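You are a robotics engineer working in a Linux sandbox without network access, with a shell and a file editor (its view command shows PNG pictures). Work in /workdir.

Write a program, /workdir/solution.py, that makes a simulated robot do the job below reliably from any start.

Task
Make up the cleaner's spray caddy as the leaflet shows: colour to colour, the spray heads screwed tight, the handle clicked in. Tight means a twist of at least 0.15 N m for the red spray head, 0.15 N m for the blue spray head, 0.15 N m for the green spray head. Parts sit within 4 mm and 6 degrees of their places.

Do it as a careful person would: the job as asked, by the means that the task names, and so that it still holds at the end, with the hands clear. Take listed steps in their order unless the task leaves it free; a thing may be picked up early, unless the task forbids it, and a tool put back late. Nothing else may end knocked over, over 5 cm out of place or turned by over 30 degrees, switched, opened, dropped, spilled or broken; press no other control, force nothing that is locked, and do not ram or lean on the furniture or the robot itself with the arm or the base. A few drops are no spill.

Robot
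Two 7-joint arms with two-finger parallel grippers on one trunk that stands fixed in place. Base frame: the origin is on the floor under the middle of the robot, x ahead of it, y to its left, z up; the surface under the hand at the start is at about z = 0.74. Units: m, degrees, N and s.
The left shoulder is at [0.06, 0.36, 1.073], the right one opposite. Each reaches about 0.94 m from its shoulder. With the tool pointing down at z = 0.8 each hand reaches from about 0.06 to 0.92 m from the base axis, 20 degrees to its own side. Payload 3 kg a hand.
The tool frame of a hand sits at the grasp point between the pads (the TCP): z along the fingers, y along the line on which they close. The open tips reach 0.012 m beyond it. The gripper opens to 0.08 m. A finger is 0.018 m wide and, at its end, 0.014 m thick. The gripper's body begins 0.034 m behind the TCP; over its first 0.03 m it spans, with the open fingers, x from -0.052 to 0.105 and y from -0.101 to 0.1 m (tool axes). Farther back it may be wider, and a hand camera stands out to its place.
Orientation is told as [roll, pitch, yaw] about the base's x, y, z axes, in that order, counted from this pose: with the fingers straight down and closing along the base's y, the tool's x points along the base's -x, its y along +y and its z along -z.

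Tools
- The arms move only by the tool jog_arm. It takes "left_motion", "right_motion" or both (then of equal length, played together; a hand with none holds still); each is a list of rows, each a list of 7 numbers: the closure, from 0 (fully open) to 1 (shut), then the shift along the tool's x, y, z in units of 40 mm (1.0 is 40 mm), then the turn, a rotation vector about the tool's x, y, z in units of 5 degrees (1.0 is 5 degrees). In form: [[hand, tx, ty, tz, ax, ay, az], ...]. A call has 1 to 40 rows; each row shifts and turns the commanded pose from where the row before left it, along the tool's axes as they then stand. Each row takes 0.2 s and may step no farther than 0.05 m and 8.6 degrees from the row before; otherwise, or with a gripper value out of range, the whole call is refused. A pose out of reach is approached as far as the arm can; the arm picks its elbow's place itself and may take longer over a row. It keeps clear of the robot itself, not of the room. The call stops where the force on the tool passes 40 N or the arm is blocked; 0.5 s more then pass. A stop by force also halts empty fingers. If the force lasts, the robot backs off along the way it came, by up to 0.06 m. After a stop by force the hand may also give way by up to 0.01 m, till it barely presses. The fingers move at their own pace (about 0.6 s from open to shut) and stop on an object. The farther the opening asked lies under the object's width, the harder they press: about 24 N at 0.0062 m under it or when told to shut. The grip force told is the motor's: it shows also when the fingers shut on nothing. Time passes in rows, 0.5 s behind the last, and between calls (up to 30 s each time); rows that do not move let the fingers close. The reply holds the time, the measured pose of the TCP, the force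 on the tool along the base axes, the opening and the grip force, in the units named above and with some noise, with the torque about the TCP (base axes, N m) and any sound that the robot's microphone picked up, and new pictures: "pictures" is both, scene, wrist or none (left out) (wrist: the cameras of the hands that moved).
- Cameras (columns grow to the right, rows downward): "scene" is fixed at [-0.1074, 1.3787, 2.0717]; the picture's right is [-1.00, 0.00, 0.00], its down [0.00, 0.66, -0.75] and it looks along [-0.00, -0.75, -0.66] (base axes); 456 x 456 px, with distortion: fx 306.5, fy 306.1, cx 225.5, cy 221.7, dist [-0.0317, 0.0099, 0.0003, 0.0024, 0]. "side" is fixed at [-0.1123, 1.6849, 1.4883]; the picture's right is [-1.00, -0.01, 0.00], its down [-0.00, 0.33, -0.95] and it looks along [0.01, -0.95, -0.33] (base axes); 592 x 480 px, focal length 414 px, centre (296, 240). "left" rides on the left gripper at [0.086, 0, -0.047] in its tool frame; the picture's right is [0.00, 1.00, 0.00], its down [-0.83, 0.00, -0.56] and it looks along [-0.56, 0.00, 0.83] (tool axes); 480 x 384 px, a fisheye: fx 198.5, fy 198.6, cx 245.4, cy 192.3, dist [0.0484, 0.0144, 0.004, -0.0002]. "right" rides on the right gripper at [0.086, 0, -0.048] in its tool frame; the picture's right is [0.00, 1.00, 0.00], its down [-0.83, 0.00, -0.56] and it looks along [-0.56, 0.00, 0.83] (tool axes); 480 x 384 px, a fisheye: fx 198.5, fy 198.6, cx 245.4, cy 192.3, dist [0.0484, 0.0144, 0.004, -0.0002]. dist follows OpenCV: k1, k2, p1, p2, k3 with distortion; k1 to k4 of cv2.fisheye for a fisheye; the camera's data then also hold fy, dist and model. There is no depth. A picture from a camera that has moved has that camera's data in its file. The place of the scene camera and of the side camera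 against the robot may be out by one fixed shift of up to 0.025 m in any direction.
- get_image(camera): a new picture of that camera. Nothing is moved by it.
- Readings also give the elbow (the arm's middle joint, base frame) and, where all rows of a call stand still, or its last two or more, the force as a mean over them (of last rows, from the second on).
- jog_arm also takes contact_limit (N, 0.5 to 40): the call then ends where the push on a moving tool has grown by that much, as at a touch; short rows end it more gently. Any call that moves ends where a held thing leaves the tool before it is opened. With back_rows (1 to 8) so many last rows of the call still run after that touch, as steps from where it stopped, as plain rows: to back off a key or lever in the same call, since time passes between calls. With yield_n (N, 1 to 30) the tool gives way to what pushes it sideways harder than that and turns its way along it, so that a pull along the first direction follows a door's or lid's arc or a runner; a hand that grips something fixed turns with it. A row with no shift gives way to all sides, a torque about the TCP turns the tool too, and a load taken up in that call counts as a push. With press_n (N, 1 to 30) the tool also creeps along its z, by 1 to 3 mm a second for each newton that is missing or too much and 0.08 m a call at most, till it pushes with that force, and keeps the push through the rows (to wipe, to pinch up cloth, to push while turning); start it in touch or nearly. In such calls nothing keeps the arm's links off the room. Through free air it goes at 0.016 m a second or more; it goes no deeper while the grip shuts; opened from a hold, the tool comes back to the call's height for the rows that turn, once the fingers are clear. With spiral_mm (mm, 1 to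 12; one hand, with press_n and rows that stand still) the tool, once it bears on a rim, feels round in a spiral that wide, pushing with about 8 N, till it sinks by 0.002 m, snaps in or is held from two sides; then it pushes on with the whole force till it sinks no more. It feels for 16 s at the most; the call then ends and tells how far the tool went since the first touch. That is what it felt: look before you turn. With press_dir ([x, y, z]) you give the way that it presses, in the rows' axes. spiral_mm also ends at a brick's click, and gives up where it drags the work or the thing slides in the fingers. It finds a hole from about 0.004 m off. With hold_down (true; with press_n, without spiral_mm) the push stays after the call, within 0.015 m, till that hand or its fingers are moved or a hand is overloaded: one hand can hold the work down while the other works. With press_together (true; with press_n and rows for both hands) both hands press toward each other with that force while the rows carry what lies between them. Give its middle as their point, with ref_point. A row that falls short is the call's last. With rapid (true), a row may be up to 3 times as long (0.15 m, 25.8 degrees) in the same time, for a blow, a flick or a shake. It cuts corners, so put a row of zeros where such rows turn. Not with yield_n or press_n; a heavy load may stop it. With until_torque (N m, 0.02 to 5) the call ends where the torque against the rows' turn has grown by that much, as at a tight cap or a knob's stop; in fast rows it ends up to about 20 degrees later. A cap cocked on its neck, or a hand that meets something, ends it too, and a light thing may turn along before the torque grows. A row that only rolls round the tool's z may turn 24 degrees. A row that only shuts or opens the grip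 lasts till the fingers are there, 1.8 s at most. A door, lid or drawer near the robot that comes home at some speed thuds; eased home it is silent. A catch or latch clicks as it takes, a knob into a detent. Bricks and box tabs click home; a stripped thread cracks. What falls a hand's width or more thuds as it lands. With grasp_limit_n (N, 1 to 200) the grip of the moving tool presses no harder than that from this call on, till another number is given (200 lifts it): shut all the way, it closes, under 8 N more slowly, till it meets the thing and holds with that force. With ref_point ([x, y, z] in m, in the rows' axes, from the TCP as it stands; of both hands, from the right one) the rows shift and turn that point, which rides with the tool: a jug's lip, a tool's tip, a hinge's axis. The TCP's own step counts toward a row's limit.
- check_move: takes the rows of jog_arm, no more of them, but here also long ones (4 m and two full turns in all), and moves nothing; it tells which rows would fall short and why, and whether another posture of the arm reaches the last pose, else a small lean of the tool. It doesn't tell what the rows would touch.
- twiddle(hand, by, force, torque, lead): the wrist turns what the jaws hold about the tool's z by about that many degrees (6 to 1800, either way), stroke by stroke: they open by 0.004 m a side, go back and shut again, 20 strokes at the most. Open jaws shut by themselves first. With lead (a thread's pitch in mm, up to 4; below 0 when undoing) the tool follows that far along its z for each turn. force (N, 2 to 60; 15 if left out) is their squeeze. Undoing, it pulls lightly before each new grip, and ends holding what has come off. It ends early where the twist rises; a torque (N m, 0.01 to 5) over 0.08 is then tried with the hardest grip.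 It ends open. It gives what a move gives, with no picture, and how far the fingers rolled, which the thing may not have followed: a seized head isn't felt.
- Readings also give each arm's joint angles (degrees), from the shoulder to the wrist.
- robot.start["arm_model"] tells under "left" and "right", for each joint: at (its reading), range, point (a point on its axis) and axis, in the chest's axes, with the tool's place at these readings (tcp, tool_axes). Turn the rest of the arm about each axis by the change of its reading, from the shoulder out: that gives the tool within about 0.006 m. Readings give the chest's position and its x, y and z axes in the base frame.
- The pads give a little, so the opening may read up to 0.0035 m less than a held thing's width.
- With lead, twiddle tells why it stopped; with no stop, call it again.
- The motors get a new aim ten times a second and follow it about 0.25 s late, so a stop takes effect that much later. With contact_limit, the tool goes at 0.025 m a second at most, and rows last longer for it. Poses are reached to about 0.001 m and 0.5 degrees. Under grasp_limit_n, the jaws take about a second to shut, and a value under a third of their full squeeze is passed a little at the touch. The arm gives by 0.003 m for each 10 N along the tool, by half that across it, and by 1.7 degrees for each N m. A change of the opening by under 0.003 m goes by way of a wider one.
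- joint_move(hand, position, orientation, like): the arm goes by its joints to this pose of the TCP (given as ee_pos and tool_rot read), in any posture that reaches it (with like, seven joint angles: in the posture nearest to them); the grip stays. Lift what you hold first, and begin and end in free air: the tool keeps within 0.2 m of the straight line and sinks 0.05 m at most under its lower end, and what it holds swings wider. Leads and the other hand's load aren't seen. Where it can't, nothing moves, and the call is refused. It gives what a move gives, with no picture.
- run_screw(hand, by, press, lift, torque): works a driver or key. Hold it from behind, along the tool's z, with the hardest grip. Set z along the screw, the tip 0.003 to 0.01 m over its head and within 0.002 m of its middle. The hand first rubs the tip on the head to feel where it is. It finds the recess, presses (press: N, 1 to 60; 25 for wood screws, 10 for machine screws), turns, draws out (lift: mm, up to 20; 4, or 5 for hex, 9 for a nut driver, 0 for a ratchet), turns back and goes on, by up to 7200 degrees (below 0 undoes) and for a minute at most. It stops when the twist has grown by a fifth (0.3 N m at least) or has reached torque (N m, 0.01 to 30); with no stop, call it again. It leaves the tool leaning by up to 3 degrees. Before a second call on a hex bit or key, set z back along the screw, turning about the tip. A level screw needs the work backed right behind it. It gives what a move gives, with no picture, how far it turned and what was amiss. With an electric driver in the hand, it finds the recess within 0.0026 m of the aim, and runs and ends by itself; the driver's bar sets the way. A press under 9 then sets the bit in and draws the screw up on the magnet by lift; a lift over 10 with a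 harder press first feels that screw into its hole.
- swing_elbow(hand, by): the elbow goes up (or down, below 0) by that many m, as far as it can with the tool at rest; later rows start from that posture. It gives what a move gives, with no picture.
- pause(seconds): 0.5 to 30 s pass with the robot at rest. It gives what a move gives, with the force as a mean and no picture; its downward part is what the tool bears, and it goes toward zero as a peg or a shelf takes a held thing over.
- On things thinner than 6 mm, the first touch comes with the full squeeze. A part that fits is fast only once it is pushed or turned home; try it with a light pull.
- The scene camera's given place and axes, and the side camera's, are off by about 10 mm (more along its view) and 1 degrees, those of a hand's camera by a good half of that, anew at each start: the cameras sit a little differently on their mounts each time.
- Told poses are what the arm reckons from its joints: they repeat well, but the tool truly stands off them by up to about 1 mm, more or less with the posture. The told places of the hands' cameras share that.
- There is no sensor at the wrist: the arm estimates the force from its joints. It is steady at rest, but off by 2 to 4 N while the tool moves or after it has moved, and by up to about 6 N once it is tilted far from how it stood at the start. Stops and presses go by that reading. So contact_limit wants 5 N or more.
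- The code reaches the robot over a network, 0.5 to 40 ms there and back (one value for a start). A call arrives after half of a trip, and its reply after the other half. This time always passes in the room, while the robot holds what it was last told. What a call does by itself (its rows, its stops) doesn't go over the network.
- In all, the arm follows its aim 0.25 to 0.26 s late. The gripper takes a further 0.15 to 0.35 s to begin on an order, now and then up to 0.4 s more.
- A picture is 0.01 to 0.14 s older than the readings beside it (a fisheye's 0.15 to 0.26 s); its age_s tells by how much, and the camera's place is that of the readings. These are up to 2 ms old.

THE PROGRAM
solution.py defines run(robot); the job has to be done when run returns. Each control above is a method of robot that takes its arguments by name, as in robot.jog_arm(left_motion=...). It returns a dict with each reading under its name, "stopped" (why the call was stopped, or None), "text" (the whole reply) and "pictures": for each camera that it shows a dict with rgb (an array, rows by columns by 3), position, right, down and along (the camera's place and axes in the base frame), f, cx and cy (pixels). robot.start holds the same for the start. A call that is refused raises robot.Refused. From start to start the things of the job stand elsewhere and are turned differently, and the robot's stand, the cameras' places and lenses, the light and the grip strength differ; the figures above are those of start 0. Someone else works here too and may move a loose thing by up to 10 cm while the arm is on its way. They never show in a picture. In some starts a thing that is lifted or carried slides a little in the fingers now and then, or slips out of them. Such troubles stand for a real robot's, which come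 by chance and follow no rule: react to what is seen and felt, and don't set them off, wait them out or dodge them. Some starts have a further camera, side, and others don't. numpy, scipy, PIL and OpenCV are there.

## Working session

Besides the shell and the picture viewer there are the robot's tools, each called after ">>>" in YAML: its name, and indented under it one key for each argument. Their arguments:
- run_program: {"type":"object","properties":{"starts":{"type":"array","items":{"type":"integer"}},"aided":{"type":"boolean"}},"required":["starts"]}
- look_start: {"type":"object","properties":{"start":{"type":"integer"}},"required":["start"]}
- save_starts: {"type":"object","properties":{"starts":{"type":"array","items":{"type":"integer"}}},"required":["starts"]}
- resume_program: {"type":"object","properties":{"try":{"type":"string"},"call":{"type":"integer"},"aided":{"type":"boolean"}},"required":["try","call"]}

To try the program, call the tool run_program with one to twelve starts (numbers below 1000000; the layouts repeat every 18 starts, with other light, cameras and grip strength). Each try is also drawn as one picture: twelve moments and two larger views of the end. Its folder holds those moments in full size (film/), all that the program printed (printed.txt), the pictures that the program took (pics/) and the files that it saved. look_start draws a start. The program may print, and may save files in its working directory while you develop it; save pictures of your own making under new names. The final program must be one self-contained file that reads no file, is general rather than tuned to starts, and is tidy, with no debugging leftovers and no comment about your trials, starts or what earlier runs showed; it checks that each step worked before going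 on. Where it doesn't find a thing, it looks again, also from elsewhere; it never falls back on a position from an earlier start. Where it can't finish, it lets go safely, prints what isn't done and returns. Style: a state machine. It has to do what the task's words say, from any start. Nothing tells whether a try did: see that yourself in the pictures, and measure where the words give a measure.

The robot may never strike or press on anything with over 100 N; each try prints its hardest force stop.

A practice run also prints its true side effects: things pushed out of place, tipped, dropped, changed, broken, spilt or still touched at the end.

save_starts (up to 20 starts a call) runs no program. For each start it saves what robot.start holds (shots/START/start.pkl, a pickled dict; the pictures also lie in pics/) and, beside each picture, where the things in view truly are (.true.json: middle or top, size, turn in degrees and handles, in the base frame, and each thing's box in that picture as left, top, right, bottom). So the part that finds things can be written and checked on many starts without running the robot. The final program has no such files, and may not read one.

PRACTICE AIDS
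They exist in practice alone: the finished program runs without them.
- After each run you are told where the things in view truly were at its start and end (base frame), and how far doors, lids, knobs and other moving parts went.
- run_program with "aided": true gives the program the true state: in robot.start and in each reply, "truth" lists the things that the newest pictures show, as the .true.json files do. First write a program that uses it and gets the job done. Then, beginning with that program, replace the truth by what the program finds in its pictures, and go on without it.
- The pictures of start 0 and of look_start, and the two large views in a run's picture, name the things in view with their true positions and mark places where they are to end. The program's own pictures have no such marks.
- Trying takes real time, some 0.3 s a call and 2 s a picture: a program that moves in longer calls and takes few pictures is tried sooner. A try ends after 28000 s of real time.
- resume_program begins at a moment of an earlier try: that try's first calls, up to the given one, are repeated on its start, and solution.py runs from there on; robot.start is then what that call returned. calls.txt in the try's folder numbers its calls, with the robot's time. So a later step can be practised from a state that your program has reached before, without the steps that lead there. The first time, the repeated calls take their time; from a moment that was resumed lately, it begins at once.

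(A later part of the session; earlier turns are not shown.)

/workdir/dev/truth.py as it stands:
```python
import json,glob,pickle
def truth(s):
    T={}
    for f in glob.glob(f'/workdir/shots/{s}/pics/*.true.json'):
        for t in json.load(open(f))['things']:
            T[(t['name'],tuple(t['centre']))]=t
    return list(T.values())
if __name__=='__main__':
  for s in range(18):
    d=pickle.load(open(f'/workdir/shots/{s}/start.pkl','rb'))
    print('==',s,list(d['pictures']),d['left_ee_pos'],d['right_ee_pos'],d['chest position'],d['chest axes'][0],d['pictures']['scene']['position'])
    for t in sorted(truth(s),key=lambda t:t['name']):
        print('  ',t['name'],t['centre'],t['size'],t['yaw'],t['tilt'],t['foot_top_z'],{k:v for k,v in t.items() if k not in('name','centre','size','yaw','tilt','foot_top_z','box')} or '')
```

View /workdir/view/a.png

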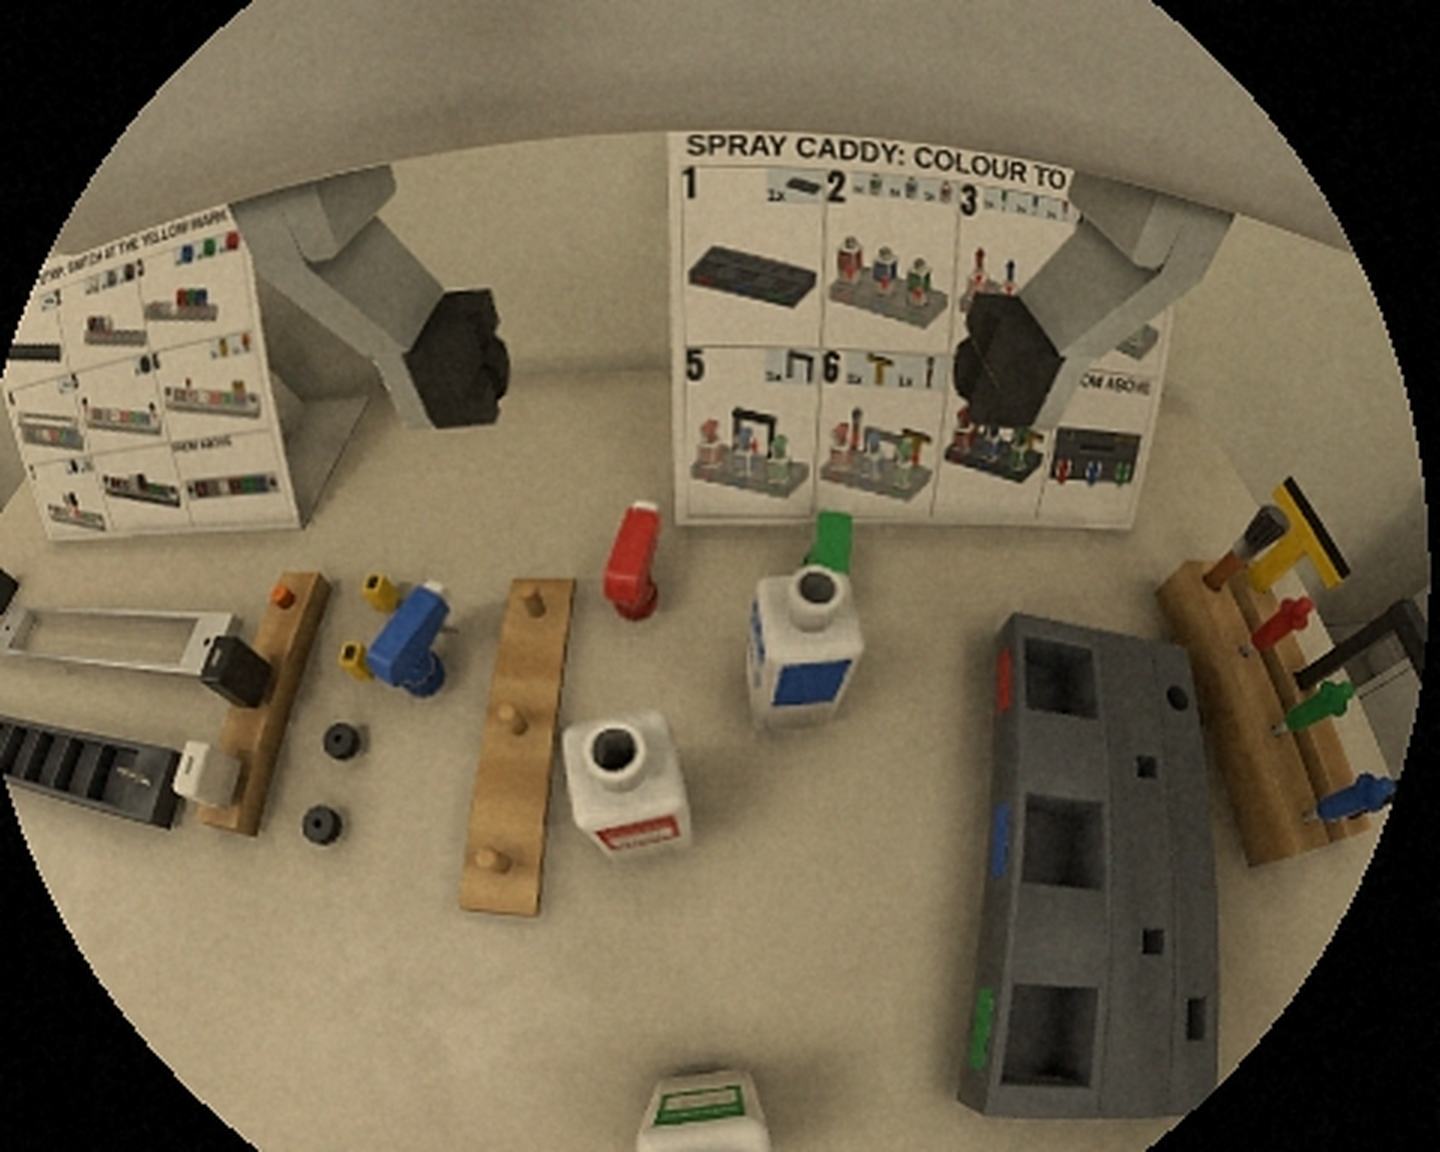

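```bash
cd /workdir; cat > dev/layouts.py <<'E'
import sys; sys.path.insert(0,'/workdir/dev')
from truth import truth
import numpy as np, cv2
tiles=[]
S=380
for s in range(18):
    im=np.full((300,400,3),235,np.uint8)
    def px(p): return (int(220-p[1]*S),int(290-(p[0]-0.28)*S))
    for t in truth(s):
        n=t['name']; c=(0,0,220) if 'red' in n else (220,80,0) if 'blue' in n else (0,160,0) if 'green' in n else (0,200,220) if 'yellow' in n else (60,60,60)
        a=np.radians(t['yaw']); R=np.array([[np.cos(a),-np.sin(a)],[np.sin(a),np.cos(a)]])
        sx,sy=t['size'][:2]
        pts=np.array([px(t['centre'][:2]+R@np.array([i*sx/2,j*sy/2])) for i,j in((1,1),(1,-1),(-1,-1),(-1,1))])
        cv2.polylines(im,[pts],True,c,3 if t['tilt']>5 else 1)
        cv2.line(im,px(t['centre']),px(t['centre'][:2]+R@np.array([0,-sy/2])),c,1)
        if t['tilt']>5: print(s,n,t['centre'],t['yaw'],t['tilt'],t['foot_top_z'])
    cv2.putText(im,str(s),(3,15),0,.6,(0,0,0),2)
    cv2.rectangle(im,(0,0),(399,299),(0,0,0))
    tiles.append(im)
tiles+= [tiles[0]*0]*2
cv2.imwrite('/workdir/view/a.png',np.vstack([np.hstack(tiles[i*4:i*4+4]) for i in range(5)]))
E
python3 dev/layouts.py; python3 dev/truth.py | grep -E "==|caddy"; python3 dev/truth.py | grep -v == | sed 's/\[.*//' | sort | uniq -c
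```

```text
2 blue spray head [0.697, 0.291, 0.755] 140.0 97 [0.735, 0.776]
5 blue spray head [0.614, 0.37, 0.755] -84.0 97 [0.735, 0.776]
6 red spray head [0.71, 0.392, 0.755] 93.0 97 [0.735, 0.776]
11 blue spray head [0.79, 0.231, 0.755] 110.0 97 [0.735, 0.776]
12 blue spray head [0.745, 0.347, 0.755] -86.0 97 [0.735, 0.776]
12 green spray head [0.895, 0.34, 0.755] 49.0 97 [0.735, 0.776]
14 red spray head [0.774, 0.393, 0.755] 99.0 97 [0.735, 0.776]
== 0 ['scene', 'right', 'left', 'side'] [0.6538, 0.1301, 1.0622] [0.5733, -0.3941, 1.0122] [-0.0001, -0.0001, 1.073] [1.0, 0.0004, 0.0] [-0.1074  1.3787  2.0717]
   spray caddy [0.602, -0.114, 0.761] [0.31, 0.15, 0.042] 166.0 0 [0.74, 0.782] 
== 1 ['scene', 'right', 'left', 'side'] [0.5159, 0.2115, 1.0817] [0.3892, -0.6206, 1.035] [-0.0001, 0.0001, 1.0733] [1.0, 0.0004, 0.0] [ 0.0955 -0.9844  2.1283]
   spray caddy [0.536, 0.05, 0.761] [0.31, 0.15, 0.042] 47.0 0 [0.74, 0.782] 
== 2 ['scene', 'right', 'left', 'side'] [0.5066, 0.2073, 1.0664] [0.6167, -0.2302, 1.0785] [0.0, 0.0001, 1.0731] [1.0, 0.0, 0.0] [0.8434 0.4726 2.042 ]
   spray caddy [0.545, 0.039, 0.761] [0.31, 0.15, 0.042] -163.0 0 [0.74, 0.782] 
== 3 ['scene', 'right', 'left', 'side'] [0.62, 0.2073, 1.0218] [0.5925, -0.2584, 1.0831] [-0.0001, -0.0, 1.0731] [1.0, 0.0004, 0.0] [ 0.7515 -0.1539  2.0962]
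   spray caddy [0.684, -0.02, 0.761] [0.31, 0.15, 0.042] -91.0 0 [0.74, 0.782] 
== 4 ['scene', 'right', 'left', 'side'] [0.4956, 0.1611, 1.0996] [0.5084, -0.2981, 1.0916] [-0.0001, -0.0001, 1.0733] [1.0, 0.0004, 0.0] [-0.2165  1.5933  1.8391]
   spray caddy [0.591, -0.014, 0.761] [0.31, 0.15, 0.042] -89.0 0 [0.74, 0.782] 
== 5 ['scene', 'right', 'left', 'side'] [0.6248, 0.2577, 1.0505] [0.6118, -0.2866, 1.0734] [-0.0, -0.0, 1.073] [1.0, 0.0004, 0.0] [-0.2758  1.6395  1.8219]
   spray caddy [0.514, -0.015, 0.761] [0.31, 0.15, 0.042] -101.0 0 [0.74, 0.782] 
== 6 ['scene', 'right', 'left', 'side'] [0.5332, 0.2731, 1.059] [0.4842, -0.2254, 1.0746] [0.0001, 0.0, 1.0729] [1.0, 0.0004, 0.0] [ 0.645  -0.5161  2.0852]
   spray caddy [0.72, -0.029, 0.761] [0.31, 0.15, 0.042] -85.0 0 [0.74, 0.782] 
== 7 ['scene', 'right', 'left', 'side'] [0.6374, 0.2707, 1.0291] [0.5207, -0.2598, 1.0639] [0.0001, -0.0001, 1.073] [1.0, 0.0004, 0.0] [ 0.9183 -0.5285  1.8176]
   spray caddy [0.503, -0.049, 0.761] [0.31, 0.15, 0.042] 148.0 0 [0.74, 0.782] 
== 8 ['scene', 'right', 'left', 'side'] [0.4083, 0.042, 1.1092] [0.2904, -0.7113, 1.0724] [-0.0001, 0.0, 1.073] [1.0, 0.0004, 0.0] [-0.1305 -1.4583  2.3142]
   spray caddy [0.7, -0.082, 0.761] [0.31, 0.15, 0.042] -92.0 0 [0.74, 0.782] 
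== 9 ['scene', 'right', 'left', 'side'] [0.6632, 0.2006, 1.0322] [0.5071, -0.2716, 1.0424] [0.0001, 0.0001, 1.0729] [1.0, 0.0004, 0.0] [-0.3474 -1.4324  2.0426]
   spray caddy [0.481, -0.148, 0.761] [0.31, 0.15, 0.042] -175.0 0 [0.74, 0.782] 
== 10 ['scene', 'right', 'left', 'side'] [0.5783, 0.2076, 1.1042] [0.5612, -0.1849, 1.0845] [-0.0001, 0.0, 1.0729] [1.0, 0.0004, 0.0] [-0.324   1.5656  1.9641]
   spray caddy [0.625, -0.024, 0.761] [0.31, 0.15, 0.042] 177.0 0 [0.74, 0.782] 
== 11 ['scene', 'right', 'left', 'side'] [0.6213, 0.2712, 1.0643] [0.6323, -0.2811, 1.0672] [0.0001, -0.0, 1.073] [1.0, 0.0004, 0.0] [0.9084 0.1133 2.0483]
   spray caddy [0.575, 0.04, 0.761] [0.31, 0.15, 0.042] -165.0 0 [0.74, 0.782] 
== 12 ['scene', 'right', 'left', 'side'] [0.5781, 0.135, 1.0157] [0.5691, -0.3931, 1.0573] [0.0001, 0.0, 1.0731] [1.0, 0.0004, 0.0] [ 0.9537 -0.7476  1.7237]
   spray caddy [0.602, -0.111, 0.761] [0.31, 0.15, 0.042] -4.0 0 [0.74, 0.782] 
== 13 ['scene', 'right', 'left', 'side'] [0.4088, 0.0303, 1.1011] [0.4149, -0.4024, 1.0407] [0.0002, 0.0001, 1.073] [1.0, 0.0004, 0.0] [-0.1223 -1.6227  1.9387]
   spray caddy [0.613, -0.14, 0.761] [0.31, 0.15, 0.042] -93.0 0 [0.74, 0.782] 
== 14 ['scene', 'right', 'left', 'side'] [0.633, 0.2007, 1.105] [0.5309, -0.3105, 1.0882] [-0.0, -0.0001, 1.073] [1.0, 0.0004, 0.0] [-0.443   1.5761  1.8762]
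   spray caddy [0.62, -0.093, 0.761] [0.31, 0.15, 0.042] -180.0 0 [0.74, 0.782] 
== 15 ['scene', 'right', 'left', 'side'] [0.5237, 0.1826, 1.0912] [0.4743, -0.2658, 1.0928] [0.0001, 0.0, 1.0731] [1.0, 0.0, 0.0] [ 0.1345 -1.2982  1.6727]
   spray caddy [0.796, -0.107, 0.761] [0.31, 0.15, 0.042] 104.0 0 [0.74, 0.782] 
== 16 ['scene', 'right', 'left', 'side'] [0.5931, 0.1979, 1.0655] [0.573, -0.1997, 1.0856] [-0.0001, 0.0, 1.073] [1.0, 0.0004, 0.0] [-0.1054  1.2823  1.6767]
   spray caddy [0.515, -0.061, 0.761] [0.31, 0.15, 0.042] 168.0 0 [0.74, 0.782] 
== 17 ['scene', 'right', 'left', 'side'] [0.5637, 0.267, 1.0493] [0.6129, -0.297, 1.037] [0.0003, 0.0001, 1.073] [1.0, 0.0, 0.0] [0.9479 0.2478 1.9294]
   spray caddy [0.653, -0.031, 0.761] [0.31, 0.15, 0.042] -83.0 0 [0.74, 0.782] 
     18    black carrying handle 
     18    blue label bottle 
     18    blue refill 
     18    blue spray head 
     18    green label bottle 
     18    green refill 
     18    green spray head 
     18    keyboard brush 
     18    red label bottle 
     18    red refill 
     18    red spray head 
     18    small yellow squeegee 
     18    spray caddy 
     27    thumb nut 
      4    white charger 
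      8    yellow network insert 
```

View /workdir/view/a.png

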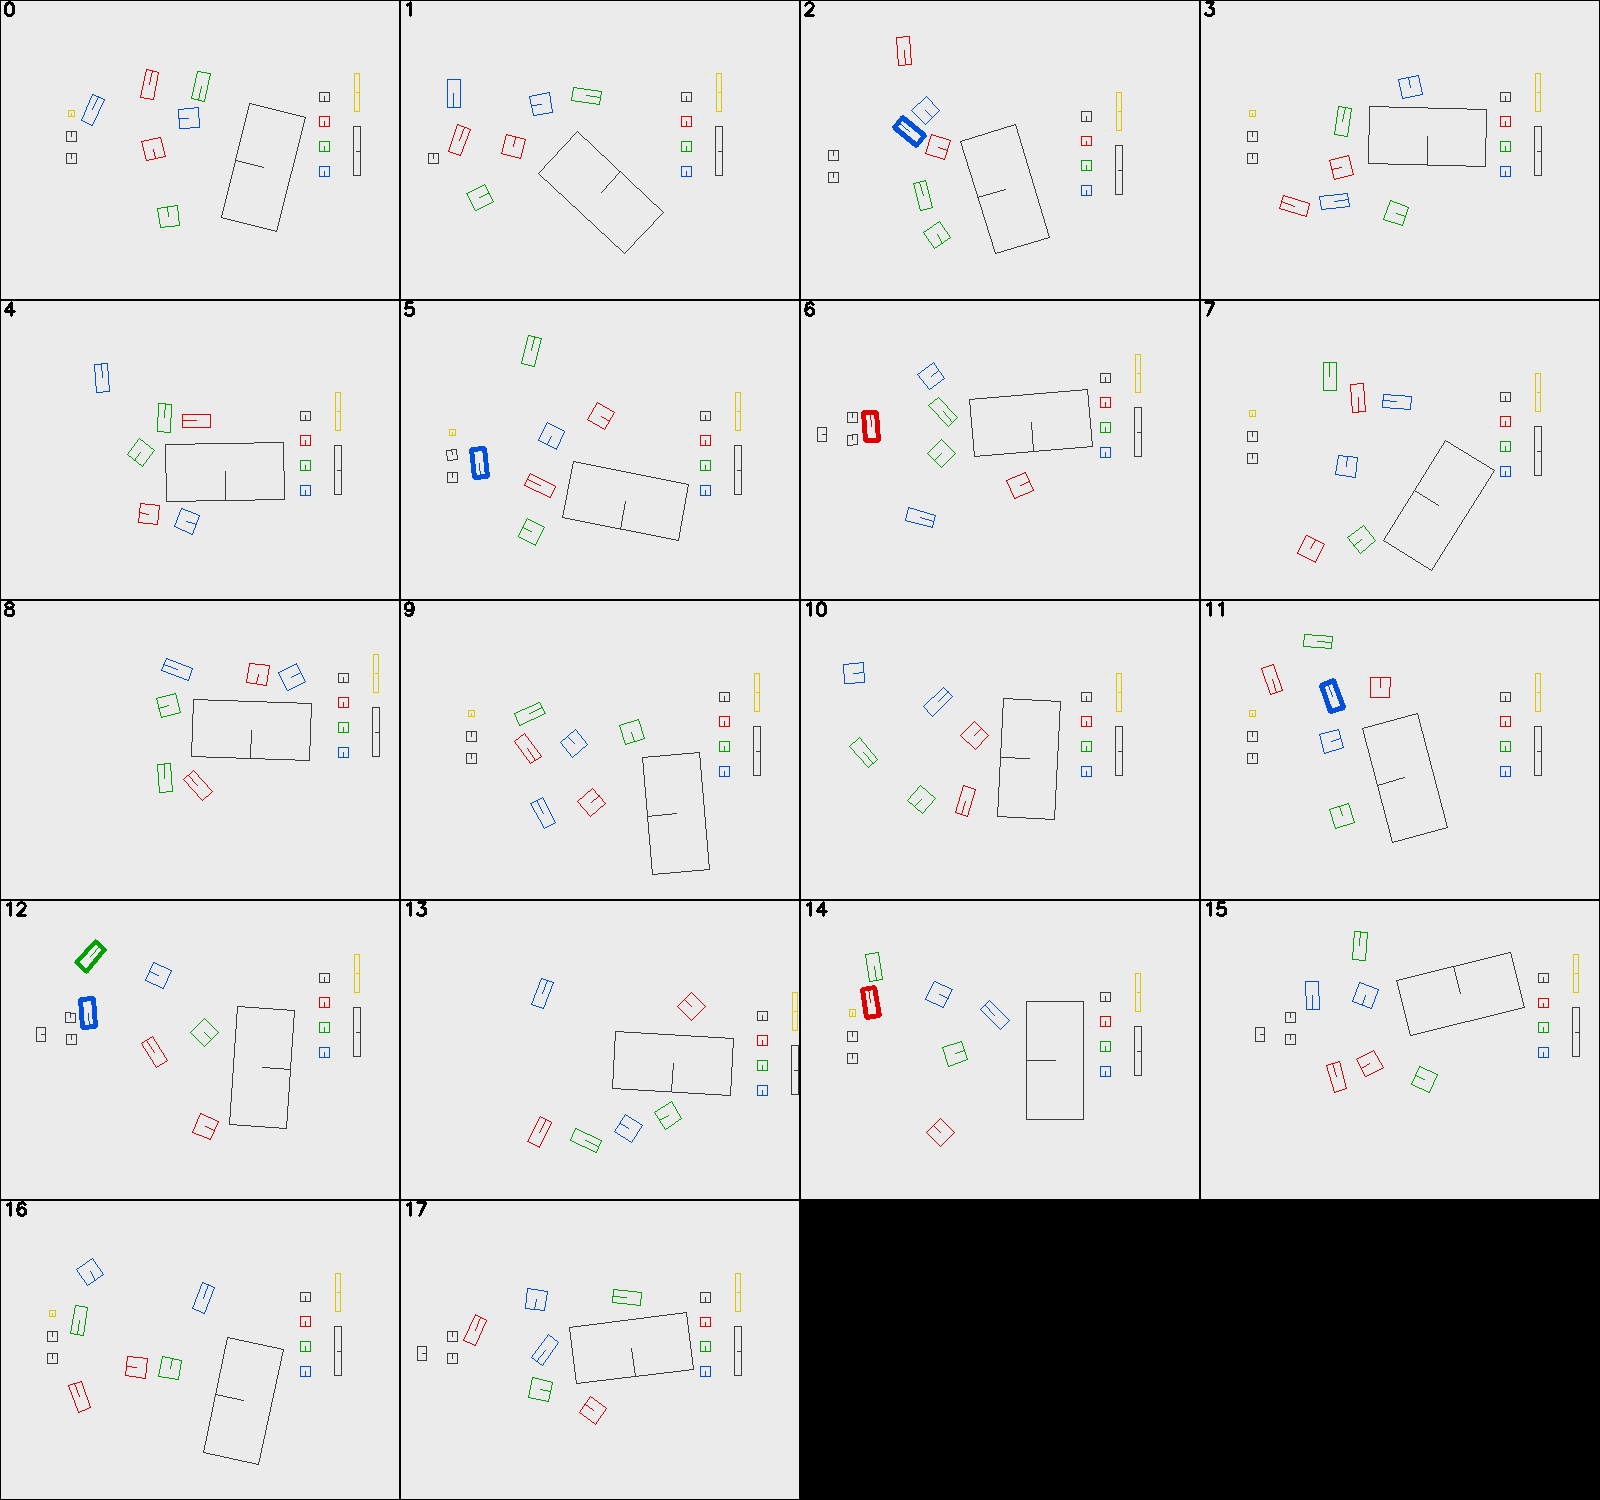

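```bash
cd /workdir; cat > dev/xlib.py <<'E'
import numpy as np, pickle, time
from scipy.spatial.transform import Rotation as Rot
R0=np.diag([-1.,1,-1])
def rot(r=0,p=0,y=0): return Rot.from_euler('xyz',[r,p,y],degrees=True).as_matrix()@R0
def rpy(R): return Rot.from_matrix(R@R0.T).as_euler('xyz',degrees=True)
class X:
    def __init__(s,robot):
        s.r=robot; s.last=robot.start; s.g={'left':0.,'right':0.}; s.shots=[]
    def pose(s,h): return np.array(s.last[h+'_ee_pos']),rot(*s.last[h+'_tool_rot'])
    def call(s,name,**k):
        r=getattr(s.r,name)(**k)
        if 'left_ee_pos' in r or 'right_ee_pos' in r: s.last={**s.last,**r}
        return r
    def move(s,h,p=None,R=None,g=None,step=.04,ang=8,still=0,show=False,**k):
        p0,Ra=s.pose(h)
        p=p0 if p is None else np.array(p,float); R=Ra if R is None else R
        if g is not None: s.g[h]=g
        rv=Rot.from_matrix(Ra.T@R).as_rotvec()
        n=int(max(1,np.ceil(np.linalg.norm(p-p0)/step),np.ceil(np.degrees(np.linalg.norm(rv))/ang)))
        rows=[]
        for i in range(n):
            Ri=Ra@Rot.from_rotvec(rv*i/n).as_matrix()
            rows.append([s.g[h],*(Ri.T@(p-p0)/n/.04),*(np.degrees(rv)/n/5)])
        rows+=[[s.g[h],0,0,0,0,0,0]]*still
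        rows=[[float(v) for v in r] for r in rows]
        for i in range(0,len(rows),40):
            r=s.call('jog_arm',**{h+'_motion':rows[i:i+40]},**k)
            if r['stopped']: print('STOP',r['stopped']); break
        if show: print(r['text'])
        return r
    def brief(s,h,tag=''):
        l=s.last; print(tag,h,'t',l['clock'],l[h+'_ee_pos'],l[h+'_tool_rot'],'F',l[h+'_ft_force'],'M',l[h+'_moment'],'w',l[h+'_gripper_width'],l[h+'_grip_force'],[x for x in l['text'].split('\n') if not x.startswith(('left_','right_','clock','chest'))])
    def pic(s,h,tag=''):
        r=s.call('get_image',camera=h); p=r['pictures'][h]; p['tag']=tag; p['truth']=r.get('truth'); p['cam']=h
        if h in s.g: p['pose']=s.pose(h); p['width']=s.last[h+'_gripper_width']
        s.shots.append(p); return r
    def save(s): pickle.dump(s.shots,open('shots.pkl','wb'))
    def look(s,h,target,dist,R,tag=''):
        al=R@np.array([-.3,0,.954]); c=np.array(target)-al*dist
        s.move(h,c-R@np.array([.086,0,-.047]),R,still=1); s.brief(h,tag); return s.pic(h,tag)
E
cat > dev/e1.py <<'E'
def run(robot):
    x=X(robot)
    print(robot.start.get('truth'))
    r=x.move('left',[.70,.0,1.06],rot(0,-10,0),show=True); print(r.keys())
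    r=x.pic('left'); print(r['text'],r.keys())
    for z,xx in ((.97,.98),(.83,.91)):
      for y in (.13,.04,-.05,-.14):
        x.look('left',[xx,y,z],.17,rot(0,-30,0),'leaf')
    x.move('left',[.65,.15,1.06],rot())
    x.look('left',[.82,.185,.77],.17,rot(0,-30,0),'redhead')
    x.move('left',[.7,.25,1.0],rot())
    x.look('left',[.754,.335,.77],.16,rot(0,-35,70),'bluehead')
    x.move('left',[.6,.25,1.05],rot())
    x.look('left',[.651,.175,.84],.16,rot(0,-20,0),'bottle')
    x.move('left',[.5,.4,1.1],rot())
    x.look('right',[.602,-.114,.78],.3,rot(0,10,0),'caddy')
    x.move('right',[.66,-.2,1.05],rot(0,0,-80))
    x.look('right',[.66,-.275,.82],.2,rot(0,-35,-90),'rack')
    x.look('right',[.77,-.275,.82],.2,rot(0,-35,-90),'rack')
    x.move('right',[.66,-.3,1.1],rot(0,0,0))
    x.move('right',[.66,-.5,1.1],rot(0,0,90))
    x.look('right',[.65,-.36,.82],.22,rot(0,-40,90),'rack')
    x.look('right',[.78,-.36,.82],.22,rot(0,-40,90),'rack')
    print(robot.check_move(right_motion=[[0,0,0,-5,0,0,0],[0,0,0,0,0,0,-40]]))
    x.save()
E
cat dev/xlib.py dev/e1.py > solution.py
```

```text
(no output)
```

>>> run_program:
  starts: [0]
  aided: true

```text
start 0: the program ran to its end; ended at 46 s after 42 calls; force stops 0; side effects: none; picture: runs/002_start0/film.png
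truly, at the start (base frame, m): spray caddy middle [0.602, -0.114, 0.761], turned 166.0 degrees; red label bottle middle [0.651, 0.175, 0.806], turned -76.0 degrees; red refill middle [0.723, -0.275, 0.803], turned -90.0 degrees; blue label bottle middle [0.732, 0.082, 0.806], turned -176.0 degrees; blue refill middle [0.593, -0.275, 0.803], turned -90.0 degrees; green label bottle middle [0.473, 0.135, 0.806], turned 98.0 degrees; green refill middle [0.658, -0.275, 0.803], turned -90.0 degrees; keyboard brush middle [0.788, -0.275, 0.81], turned -90.0 degrees; small yellow squeegee middle [0.8, -0.36, 0.801], turned 0.0 degrees; red spray head middle [0.82, 0.185, 0.769], turned 79.0 degrees; blue spray head middle [0.754, 0.335, 0.769], turned 66.0 degrees; green spray head middle [0.816, 0.05, 0.769], turned -101.0 degrees; black carrying handle middle [0.645, -0.36, 0.817], turned 0.0 degrees; thumb nut middle [0.625, 0.39, 0.748], turned 90.0 degrees; thumb nut middle [0.685, 0.39, 0.748], turned 90.0 degrees; yellow network insert middle [0.745, 0.39, 0.755], turned -90.0 degrees
truly, at the end (base frame, m): spray caddy middle [0.602, -0.114, 0.761], turned 166.0 degrees; red label bottle middle [0.651, 0.175, 0.806], turned -76.0 degrees; red refill middle [0.723, -0.275, 0.803], turned -90.0 degrees; blue label bottle middle [0.732, 0.082, 0.806], turned -176.0 degrees; blue refill middle [0.593, -0.275, 0.803], turned -90.0 degrees; green label bottle middle [0.473, 0.135, 0.806], turned 98.0 degrees; green refill middle [0.658, -0.275, 0.803], turned -90.0 degrees; keyboard brush middle [0.788, -0.275, 0.81], turned -90.0 degrees; small yellow squeegee middle [0.8, -0.36, 0.801], turned 0.0 degrees; red spray head middle [0.82, 0.185, 0.769], turned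 79.0 degrees; blue spray head middle [0.754, 0.335, 0.769], turned 66.0 degrees; green spray head middle [0.816, 0.05, 0.769], turned -101.0 degrees; black carrying handle middle [0.645, -0.36, 0.817], turned 0.0 degrees; white charger middle [0.64, 0.47, 0.775], turned 0.0 degrees; thumb nut middle [0.625, 0.39, 0.748], turned 90.0 degrees; black charger middle [0.715, 0.47, 0.78], turned 0.0 degrees
egrees; no clear posture reaches the last pose from here; it does with the tool turned by [10.0, -22.0, -18.0] degrees about the base axes)', 'truth': [{'name': 'spray caddy', 'centre': [0.602, -0.114, 0.761], 'size': [0.31, 0.15, 0.042], 'yaw': 166.0, 'tilt': 0, 'foot_top_z': [0.74, 0.782]}, {'name': 'red label bottle', 'centre': [0.651, 0.175, 0.806], 'size': [0.052, 0.052, 0.133], 'yaw': -76.0, 'tilt': 0, 'foot_top_z': [0.74, 0.873]}, {'name': 'red refill', 'centre': [0.723, -0.275, 0.803], 'size': [0.026, 0.026, 0.116], 'yaw': -90.0, 'tilt': 0, 'foot_top_z': [0.745, 0.861]}, {'name': 'blue label bottle', 'centre': [0.732, 0.082, 0.806], 'size': [0.052, 0.052, 0.133], 'yaw': -176.0, 'tilt': 0, 'foot_top_z': [0.74, 0.873]}, {'name': 'blue refill', 'centre': [0.593, -0.275, 0.803], 'size': [0.026, 0.026, 0.116], 'yaw': -90.0, 'tilt': 0, 'foot_top_z': [0.745, 0.861]}, {'name': 'green label bottle', 'centre': [0.473, 0.135, 0.806], 'size': [0.052, 0.052, 0.133], 'yaw': 98.0, 'tilt': 0, 'foot_top_z': [0.74, 0.873]}, {'name': 'green refill', 'centre': [0.658, -0.275, 0.803], 'size': [0.026, 0.026, 0.116], 'yaw': -90.0, 'tilt': 0, 'foot_top_z': [0.745, 0.861]}, {'name': 'keyboard brush', 'centre': [0.788, -0.275, 0.81], 'size': [0.026, 0.026, 0.13], 'yaw': -90.0, 'tilt': 0, 'foot_top_z': [0.745, 0.875]}, {'name': 'small yellow squeegee', 'centre': [0.8, -0.36, 0.801], 'size':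 [0.1, 0.012, 0.112], 'yaw': 0.0, 'tilt': 0, 'foot_top_z': [0.745, 0.857]}, {'name': 'red spray head', 'centre': [0.82, 0.185, 0.769], 'size': [0.034, 0.074, 0.058], 'yaw': 79.0, 'tilt': 0, 'foot_top_z': [0.74, 0.798]}, {'name': 'blue spray head', 'centre': [0.754, 0.335, 0.769], 'size': [0.034, 0.074, 0.058], 'yaw': 66.0, 'tilt': 0, 'foot_top_z': [0.74, 0.798]}, {'name': 'green spray head', 'centre': [0.816, 0.05, 0.769], 'size': [0.034, 0.074, 0.058], 'yaw': -101.0, 'tilt': 0, 'foot_top_z': [0.74, 0.798]}, {'name': 'black carrying handle', 'centre': [0.645, -0.36, 0.817], 'size': [0.128, 0.018, 0.144], 'yaw': 0.0, 'tilt': 0, 'foot_top_z': [0.745, 0.889]}, {'name': 'white charger', 'centre': [0.64, 0.47, 0.775], 'size': [0.037, 0.024, 0.056], 'yaw': 0.0, 'tilt': 0, 'foot_top_z': [0.747, 0.803]}, {'name': 'thumb nut', 'centre': [0.625, 0.39, 0.748], 'size': [0.026, 0.026, 0.016], 'yaw': 90.0, 'tilt': 0, 'foot_top_z': [0.74, 0.756]}, {'name': 'black charger', 'centre': [0.715, 0.47, 0.78], 'size': [0.037, 0.024, 0.066], 'yaw': 0.0, 'tilt': 0, 'foot_top_z': [0.747, 0.813]}], 'pictures': {}}
```

```bash
cd /workdir; ls runs/002_start0 runs/002_start0/*/ | head -70; cut -c1-420 runs/002_start0/printed.txt; head -5 runs/002_start0/calls.txt | cut -c1-300
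cat > dev/mont.py <<'E'
import sys,pickle,numpy as np,cv2
def mont(ims,cols,sc=1,out='/workdir/view/a.png'):
    ims=[cv2.resize(np.ascontiguousarray(i),None,fx=sc,fy=sc,interpolation=cv2.INTER_CUBIC if sc>1 else cv2.INTER_AREA) for i in ims]
    H=max(i.shape[0] for i in ims); W=max(i.shape[1] for i in ims)
    ims=[np.pad(i,((0,H-i.shape[0]),(0,W-i.shape[1]),(0,0))) for i in ims]
    while len(ims)%cols: ims.append(ims[0]*0)
    cv2.imwrite(out,np.vstack([np.hstack(ims[i:i+cols]) for i in range(0,len(ims),cols)])[...,::-1])
if __name__=='__main__':
    S=pickle.load(open(sys.argv[1]+'/shots.pkl','rb'))
    idx=eval(sys.argv[2]); mont([S[i]['rgb'][::-1,::-1] for i in idx],int(sys.argv[3]),float(sys.argv[4]),'/workdir/view/'+(sys.argv[5] if len(sys.argv)>5 else 'a')+'.png')
E
python3 dev/mont.py runs/002_start0 "range(8)" 4 1; python3 dev/mont.py runs/002_start0 "range(8,16)" 3 1.2 b
```

```text
runs/002_start0:
calls.txt
film
film.png
pics
printed.txt
shots.pkl
solution.py

runs/002_start0/film/:
00_0s.png
01_5s.png
02_11s.png
03_11s.png
04_17s.png
05_23s.png
06_29s.png
07_34s.png
08_40s.png
09_40s.png
10_46s.png
11_46s.png

runs/002_start0/pics/:
000_left.json
000_left.png
000_right.json
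000_right.png
000_scene.json
000_scene.png
000_side.json
000_side.png
002_left.json
002_left.png
004_left.json
004_left.png
007_left.json
007_left.png
009_left.json
009_left.png
011_left.json
011_left.png
013_left.json
013_left.png
016_left.json
016_left.png
018_left.json
018_left.png
020_left.json
020_left.png
024_left.json
024_left.png
028_left.json
028_left.png
031_left.json
031_left.png
035_right.json
035_right.png
039_right.json
039_right.png
041_right.json
041_right.png
046_right.json
046_right.png
049_right.json
049_right.png
[{'name': 'spray caddy', 'centre': [0.602, -0.114, 0.761], 'size': [0.31, 0.15, 0.042], 'yaw': 166.0, 'tilt': 0, 'foot_top_z': [0.74, 0.782]}, {'name': 'red label bottle', 'centre': [0.651, 0.175, 0.806], 'size': [0.052, 0.052, 0.133], 'yaw': -76.0, 'tilt': 0, 'foot_top_z': [0.74, 0.873]}, {'name': 'red refill', 'centre': [0.723, -0.275, 0.803], 'size': [0.026, 0.026, 0.116], 'yaw': -90.0, 'tilt': 0, 'foot_top_z': [0
clock: 2.1
left_ee_pos: [0.7, 0.0002, 1.0603]
left_tool_rot: [0.1, -9.9, -0.2]
left_ft_force: [0.1, -1.6, -0.2]
left_moment: [0.41, -0.11, -0.14]
left_gripper_width: 0.08
left_grip_force: 0.1
left_joint angles: [27.3, 29.6, 4.1, 80.6, -8.1, 61.5, 33.9]
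left_elbow: [0.26, 0.2499, 1.307]
right_ee_pos: [0.5733, -0.3943, 1.0123]
right_tool_rot: [0.0, -0.1, 0.1]
right_ft_force: [-0.1, -0.5, -0.1]
right_moment: [-0.04, 0.03, 0.03]
right_gripper_width: 0.08
right_grip_force: 0.0
right_joint angles: [-4.3, -1.7, 0.4, 129.8, 0.0, 51.8, -4.0]
right_elbow: [0.1329, -0.365, 1.391]
left joints allow a turn about the tool's z of: [260.0, -90.0]
chest position: [-0.0001, -0.0001, 1.073]
chest axes: [[1.0, 0.0, 0.0], [0.0, 1.0, 0.0], [0.0, 0.0, 1.0]]
dict_keys(['stopped', 'text', 'clock', 'left_ee_pos', 'left_tool_rot', 'left_ft_force', 'left_moment', 'left_gripper_width', 'left_grip_force', 'left_joint angles', 'left_elbow', 'right_ee_pos', 'right_tool_rot', 'right_ft_force', 'right_moment', 'right_gripper_width', 'right_grip_force', 'right_joint angles', 'right_elbow', "left joints allow a turn about the tool's z of", 'chest position', 'chest axes', 'truth', 'p
taken dict_keys(['stopped', 'text', 'taken', 'truth', 'pictures'])
leaf left t 4.6 [0.8826, 0.0954, 1.0787] [-0.2, -24.7, 0.3] F [0.0, 0.1, -1.2] M [0.21, -0.12, -0.1] w 0.08 0.1 ['left hand out of reach, approached as far as the arm can: row 6 (row 6: the arm is stretched; short by 0.007 m and 0.0 degrees)', "left joints allow a turn about the tool's z of: [230.0, -100.0]"]
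leaf left t 5.3 [0.8826, 0.0945, 1.0788] [-0.2, -24.7, 0.3] F [-0.6, 0.8, -1.1] M [0.18, -0.23, -0.13] w 0.08 0.0 ['left hand out of reach, approached as far as the arm can: row 1 (row 1: the arm is stretched; short by 0.03 m and 2.0 degrees)', "left joints allow a turn about the tool's z of: [230.0, -100.0]"]
leaf left t 6.8 [0.8821, 0.0942, 1.0795] [-0.2, -24.6, 0.3] F [0.7, 2.4, -1.3] M [-0.02, -0.08, -0.23] w 0.08 0.0 ['left hand out of reach, approached as far as the arm can: row 1 (row 1: the arm is stretched; short by 0.031 m and 1.0 degrees)', "left joints allow a turn about the tool's z of: [230.0, -100.0]"]
leaf left t 7.8 [0.8826, 0.0921, 1.0794] [-0.2, -25.1, 0.3] F [-1.5, 0.0, -1.3] M [0.14, -0.33, -0.05] w 0.08 0.0 ['left hand out of reach, approached as far as the arm can: row 1 (row 1: the arm is stretched; short by 0.033 m and 1.0 degrees)', "left joints allow a turn about the tool's z of: [230.0, -100.0]"]
leaf left t 9.6 [0.882, 0.1302, 0.9467] [0.0, -29.9, 0.0] F [0.5, 1.1, -1.4] M [-0.03, -0.02, -0.16] w 0.08 0.1 ["left joints allow a turn about the tool's z of: [250.0, -110.0]"]
leaf left t 10.9 [0.8821, 0.0395, 0.9472] [0.0, -29.9, 0.0] F [-1.5, 0.3, -1.5] M [0.0, -0.34, 0.02] w 0.08 0.0 ["left joints allow a turn about the tool's z of: [250.0, -100.0]"]
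leaf left t 11.8 [0.8818, 0.0134, 0.9467] [0.0, -29.9, 0.0] F [0.5, 1.0, -0.3] M [-0.08, 0.04, -0.15] w 0.08 0.1 ['left hand out of reach, approached as far as the arm can: row 1 (row 1: the arm is stretched; short by 0.004 m and 0.0 degrees)', "left joints allow a turn about the tool's z of: [240.0, -90.0]"]
leaf left t 12.6 [0.8806, 0.0113, 0.947] [0.0, -29.9, 0.0] F [-0.8, 0.3, -3.0] M [-0.05, -0.16, -0.09] w 0.08 0.2 ['left hand out of reach, approached as far as the arm can: row 1 (row 1: the arm is stretched; short by 0.036 m and 0.0 degrees)', "left joints allow a turn about the tool's z of: [240.0, -90.0]"]
redhead left t 17.0 [0.7929, 0.1849, 0.8871] [-0.2, -29.7, 0.3] F [0.8, 1.7, -1.0] M [-0.03, -0.12, -0.07] w 0.08 0.1 ["left joints allow a turn about the tool's z of: [270.0, -140.0]"]
bluehead left t 22.7 [0.7437, 0.3085, 0.8783] [-0.1, -34.6, 70.2] F [-0.4, -1.1, 0.0] M [0.14, -0.16, -0.31] w 0.08 0.1 ["left joints allow a turn about the tool's z of: [320.0, -60.0]"]
bottle left t 26.7 [0.65, 0.1758, 0.9515] [0.1, -19.6, 0.3] F [-0.6, -0.3, 0.1] M [0.08, -0.03, -0.16] w 0.08 0.1 ["left joints allow a turn about the tool's z of: [250.0, -140.0]"]
caddy right t 31.1 [0.6388, -0.1142, 1.0158] [0.1, 10.1, -0.2] F [0.2, -0.5, -0.5] M [-0.2, 0.1, 0.05] w 0.08 0.0 ["right joints allow a turn about the tool's z of: [100.0, -260.0]"]
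rack right t 35.6 [0.6593, -0.2137, 0.952] [0.0, -34.9, -89.5] F [-0.8, -0.1, -3.1] M [-0.4, -0.06, 0.07] w 0.08 0.0 ["right joints allow a turn about the tool's z of: [40.0, -340.0]"]
rack right t 37.1 [0.7702, -0.2146, 0.9534] [0.1, -34.9, -90.0] F [-1.3, 0.2, -1.7] M [-0.26, -0.05, 0.12] w 0.08 0.0 ["right joints allow a turn about the tool's z of: [10.0, -330.0]"]
rack right t 44.6 [0.6511, -0.4499, 0.9581] [-0.4, -39.9, 89.9] F [1.5, -1.2, 1.6] M [-0.07, 0.14, 0.14] w 0.08 0.0 ["right joints allow a turn about the tool's z of: [260.0, -80.0]"]
rack right t 46.1 [0.7799, -0.4493, 0.9563] [0.3, -39.9, 90.0] F [1.3, -1.1, 0.5] M [-0.15, 0.02, 0.02] w 0.08 0.1 ["right joints allow a turn about the tool's z of: [240.0, -90.0]"]
{'stopped': None, 'text': 'right hand would fall short: row 1, 2 (row 1: the arm is stretched; short by 0.06 m and 0.0 degrees; no clear posture reaches the last pose from here; it does with the tool turned by [10.0, -22.0, -18.0] degrees about the base axes)', 'right hand would fall short': 'row 1, 2 (row 1: the arm is stretched; short by 0.06 m and 0.0 degrees; no clear posture reaches the last pose from here; it d
1 2.1 s jog_arm
2 2.1 s get_image
3 4.6 s jog_arm
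4 4.6 s get_image
5 5.3 s jog_arm
```

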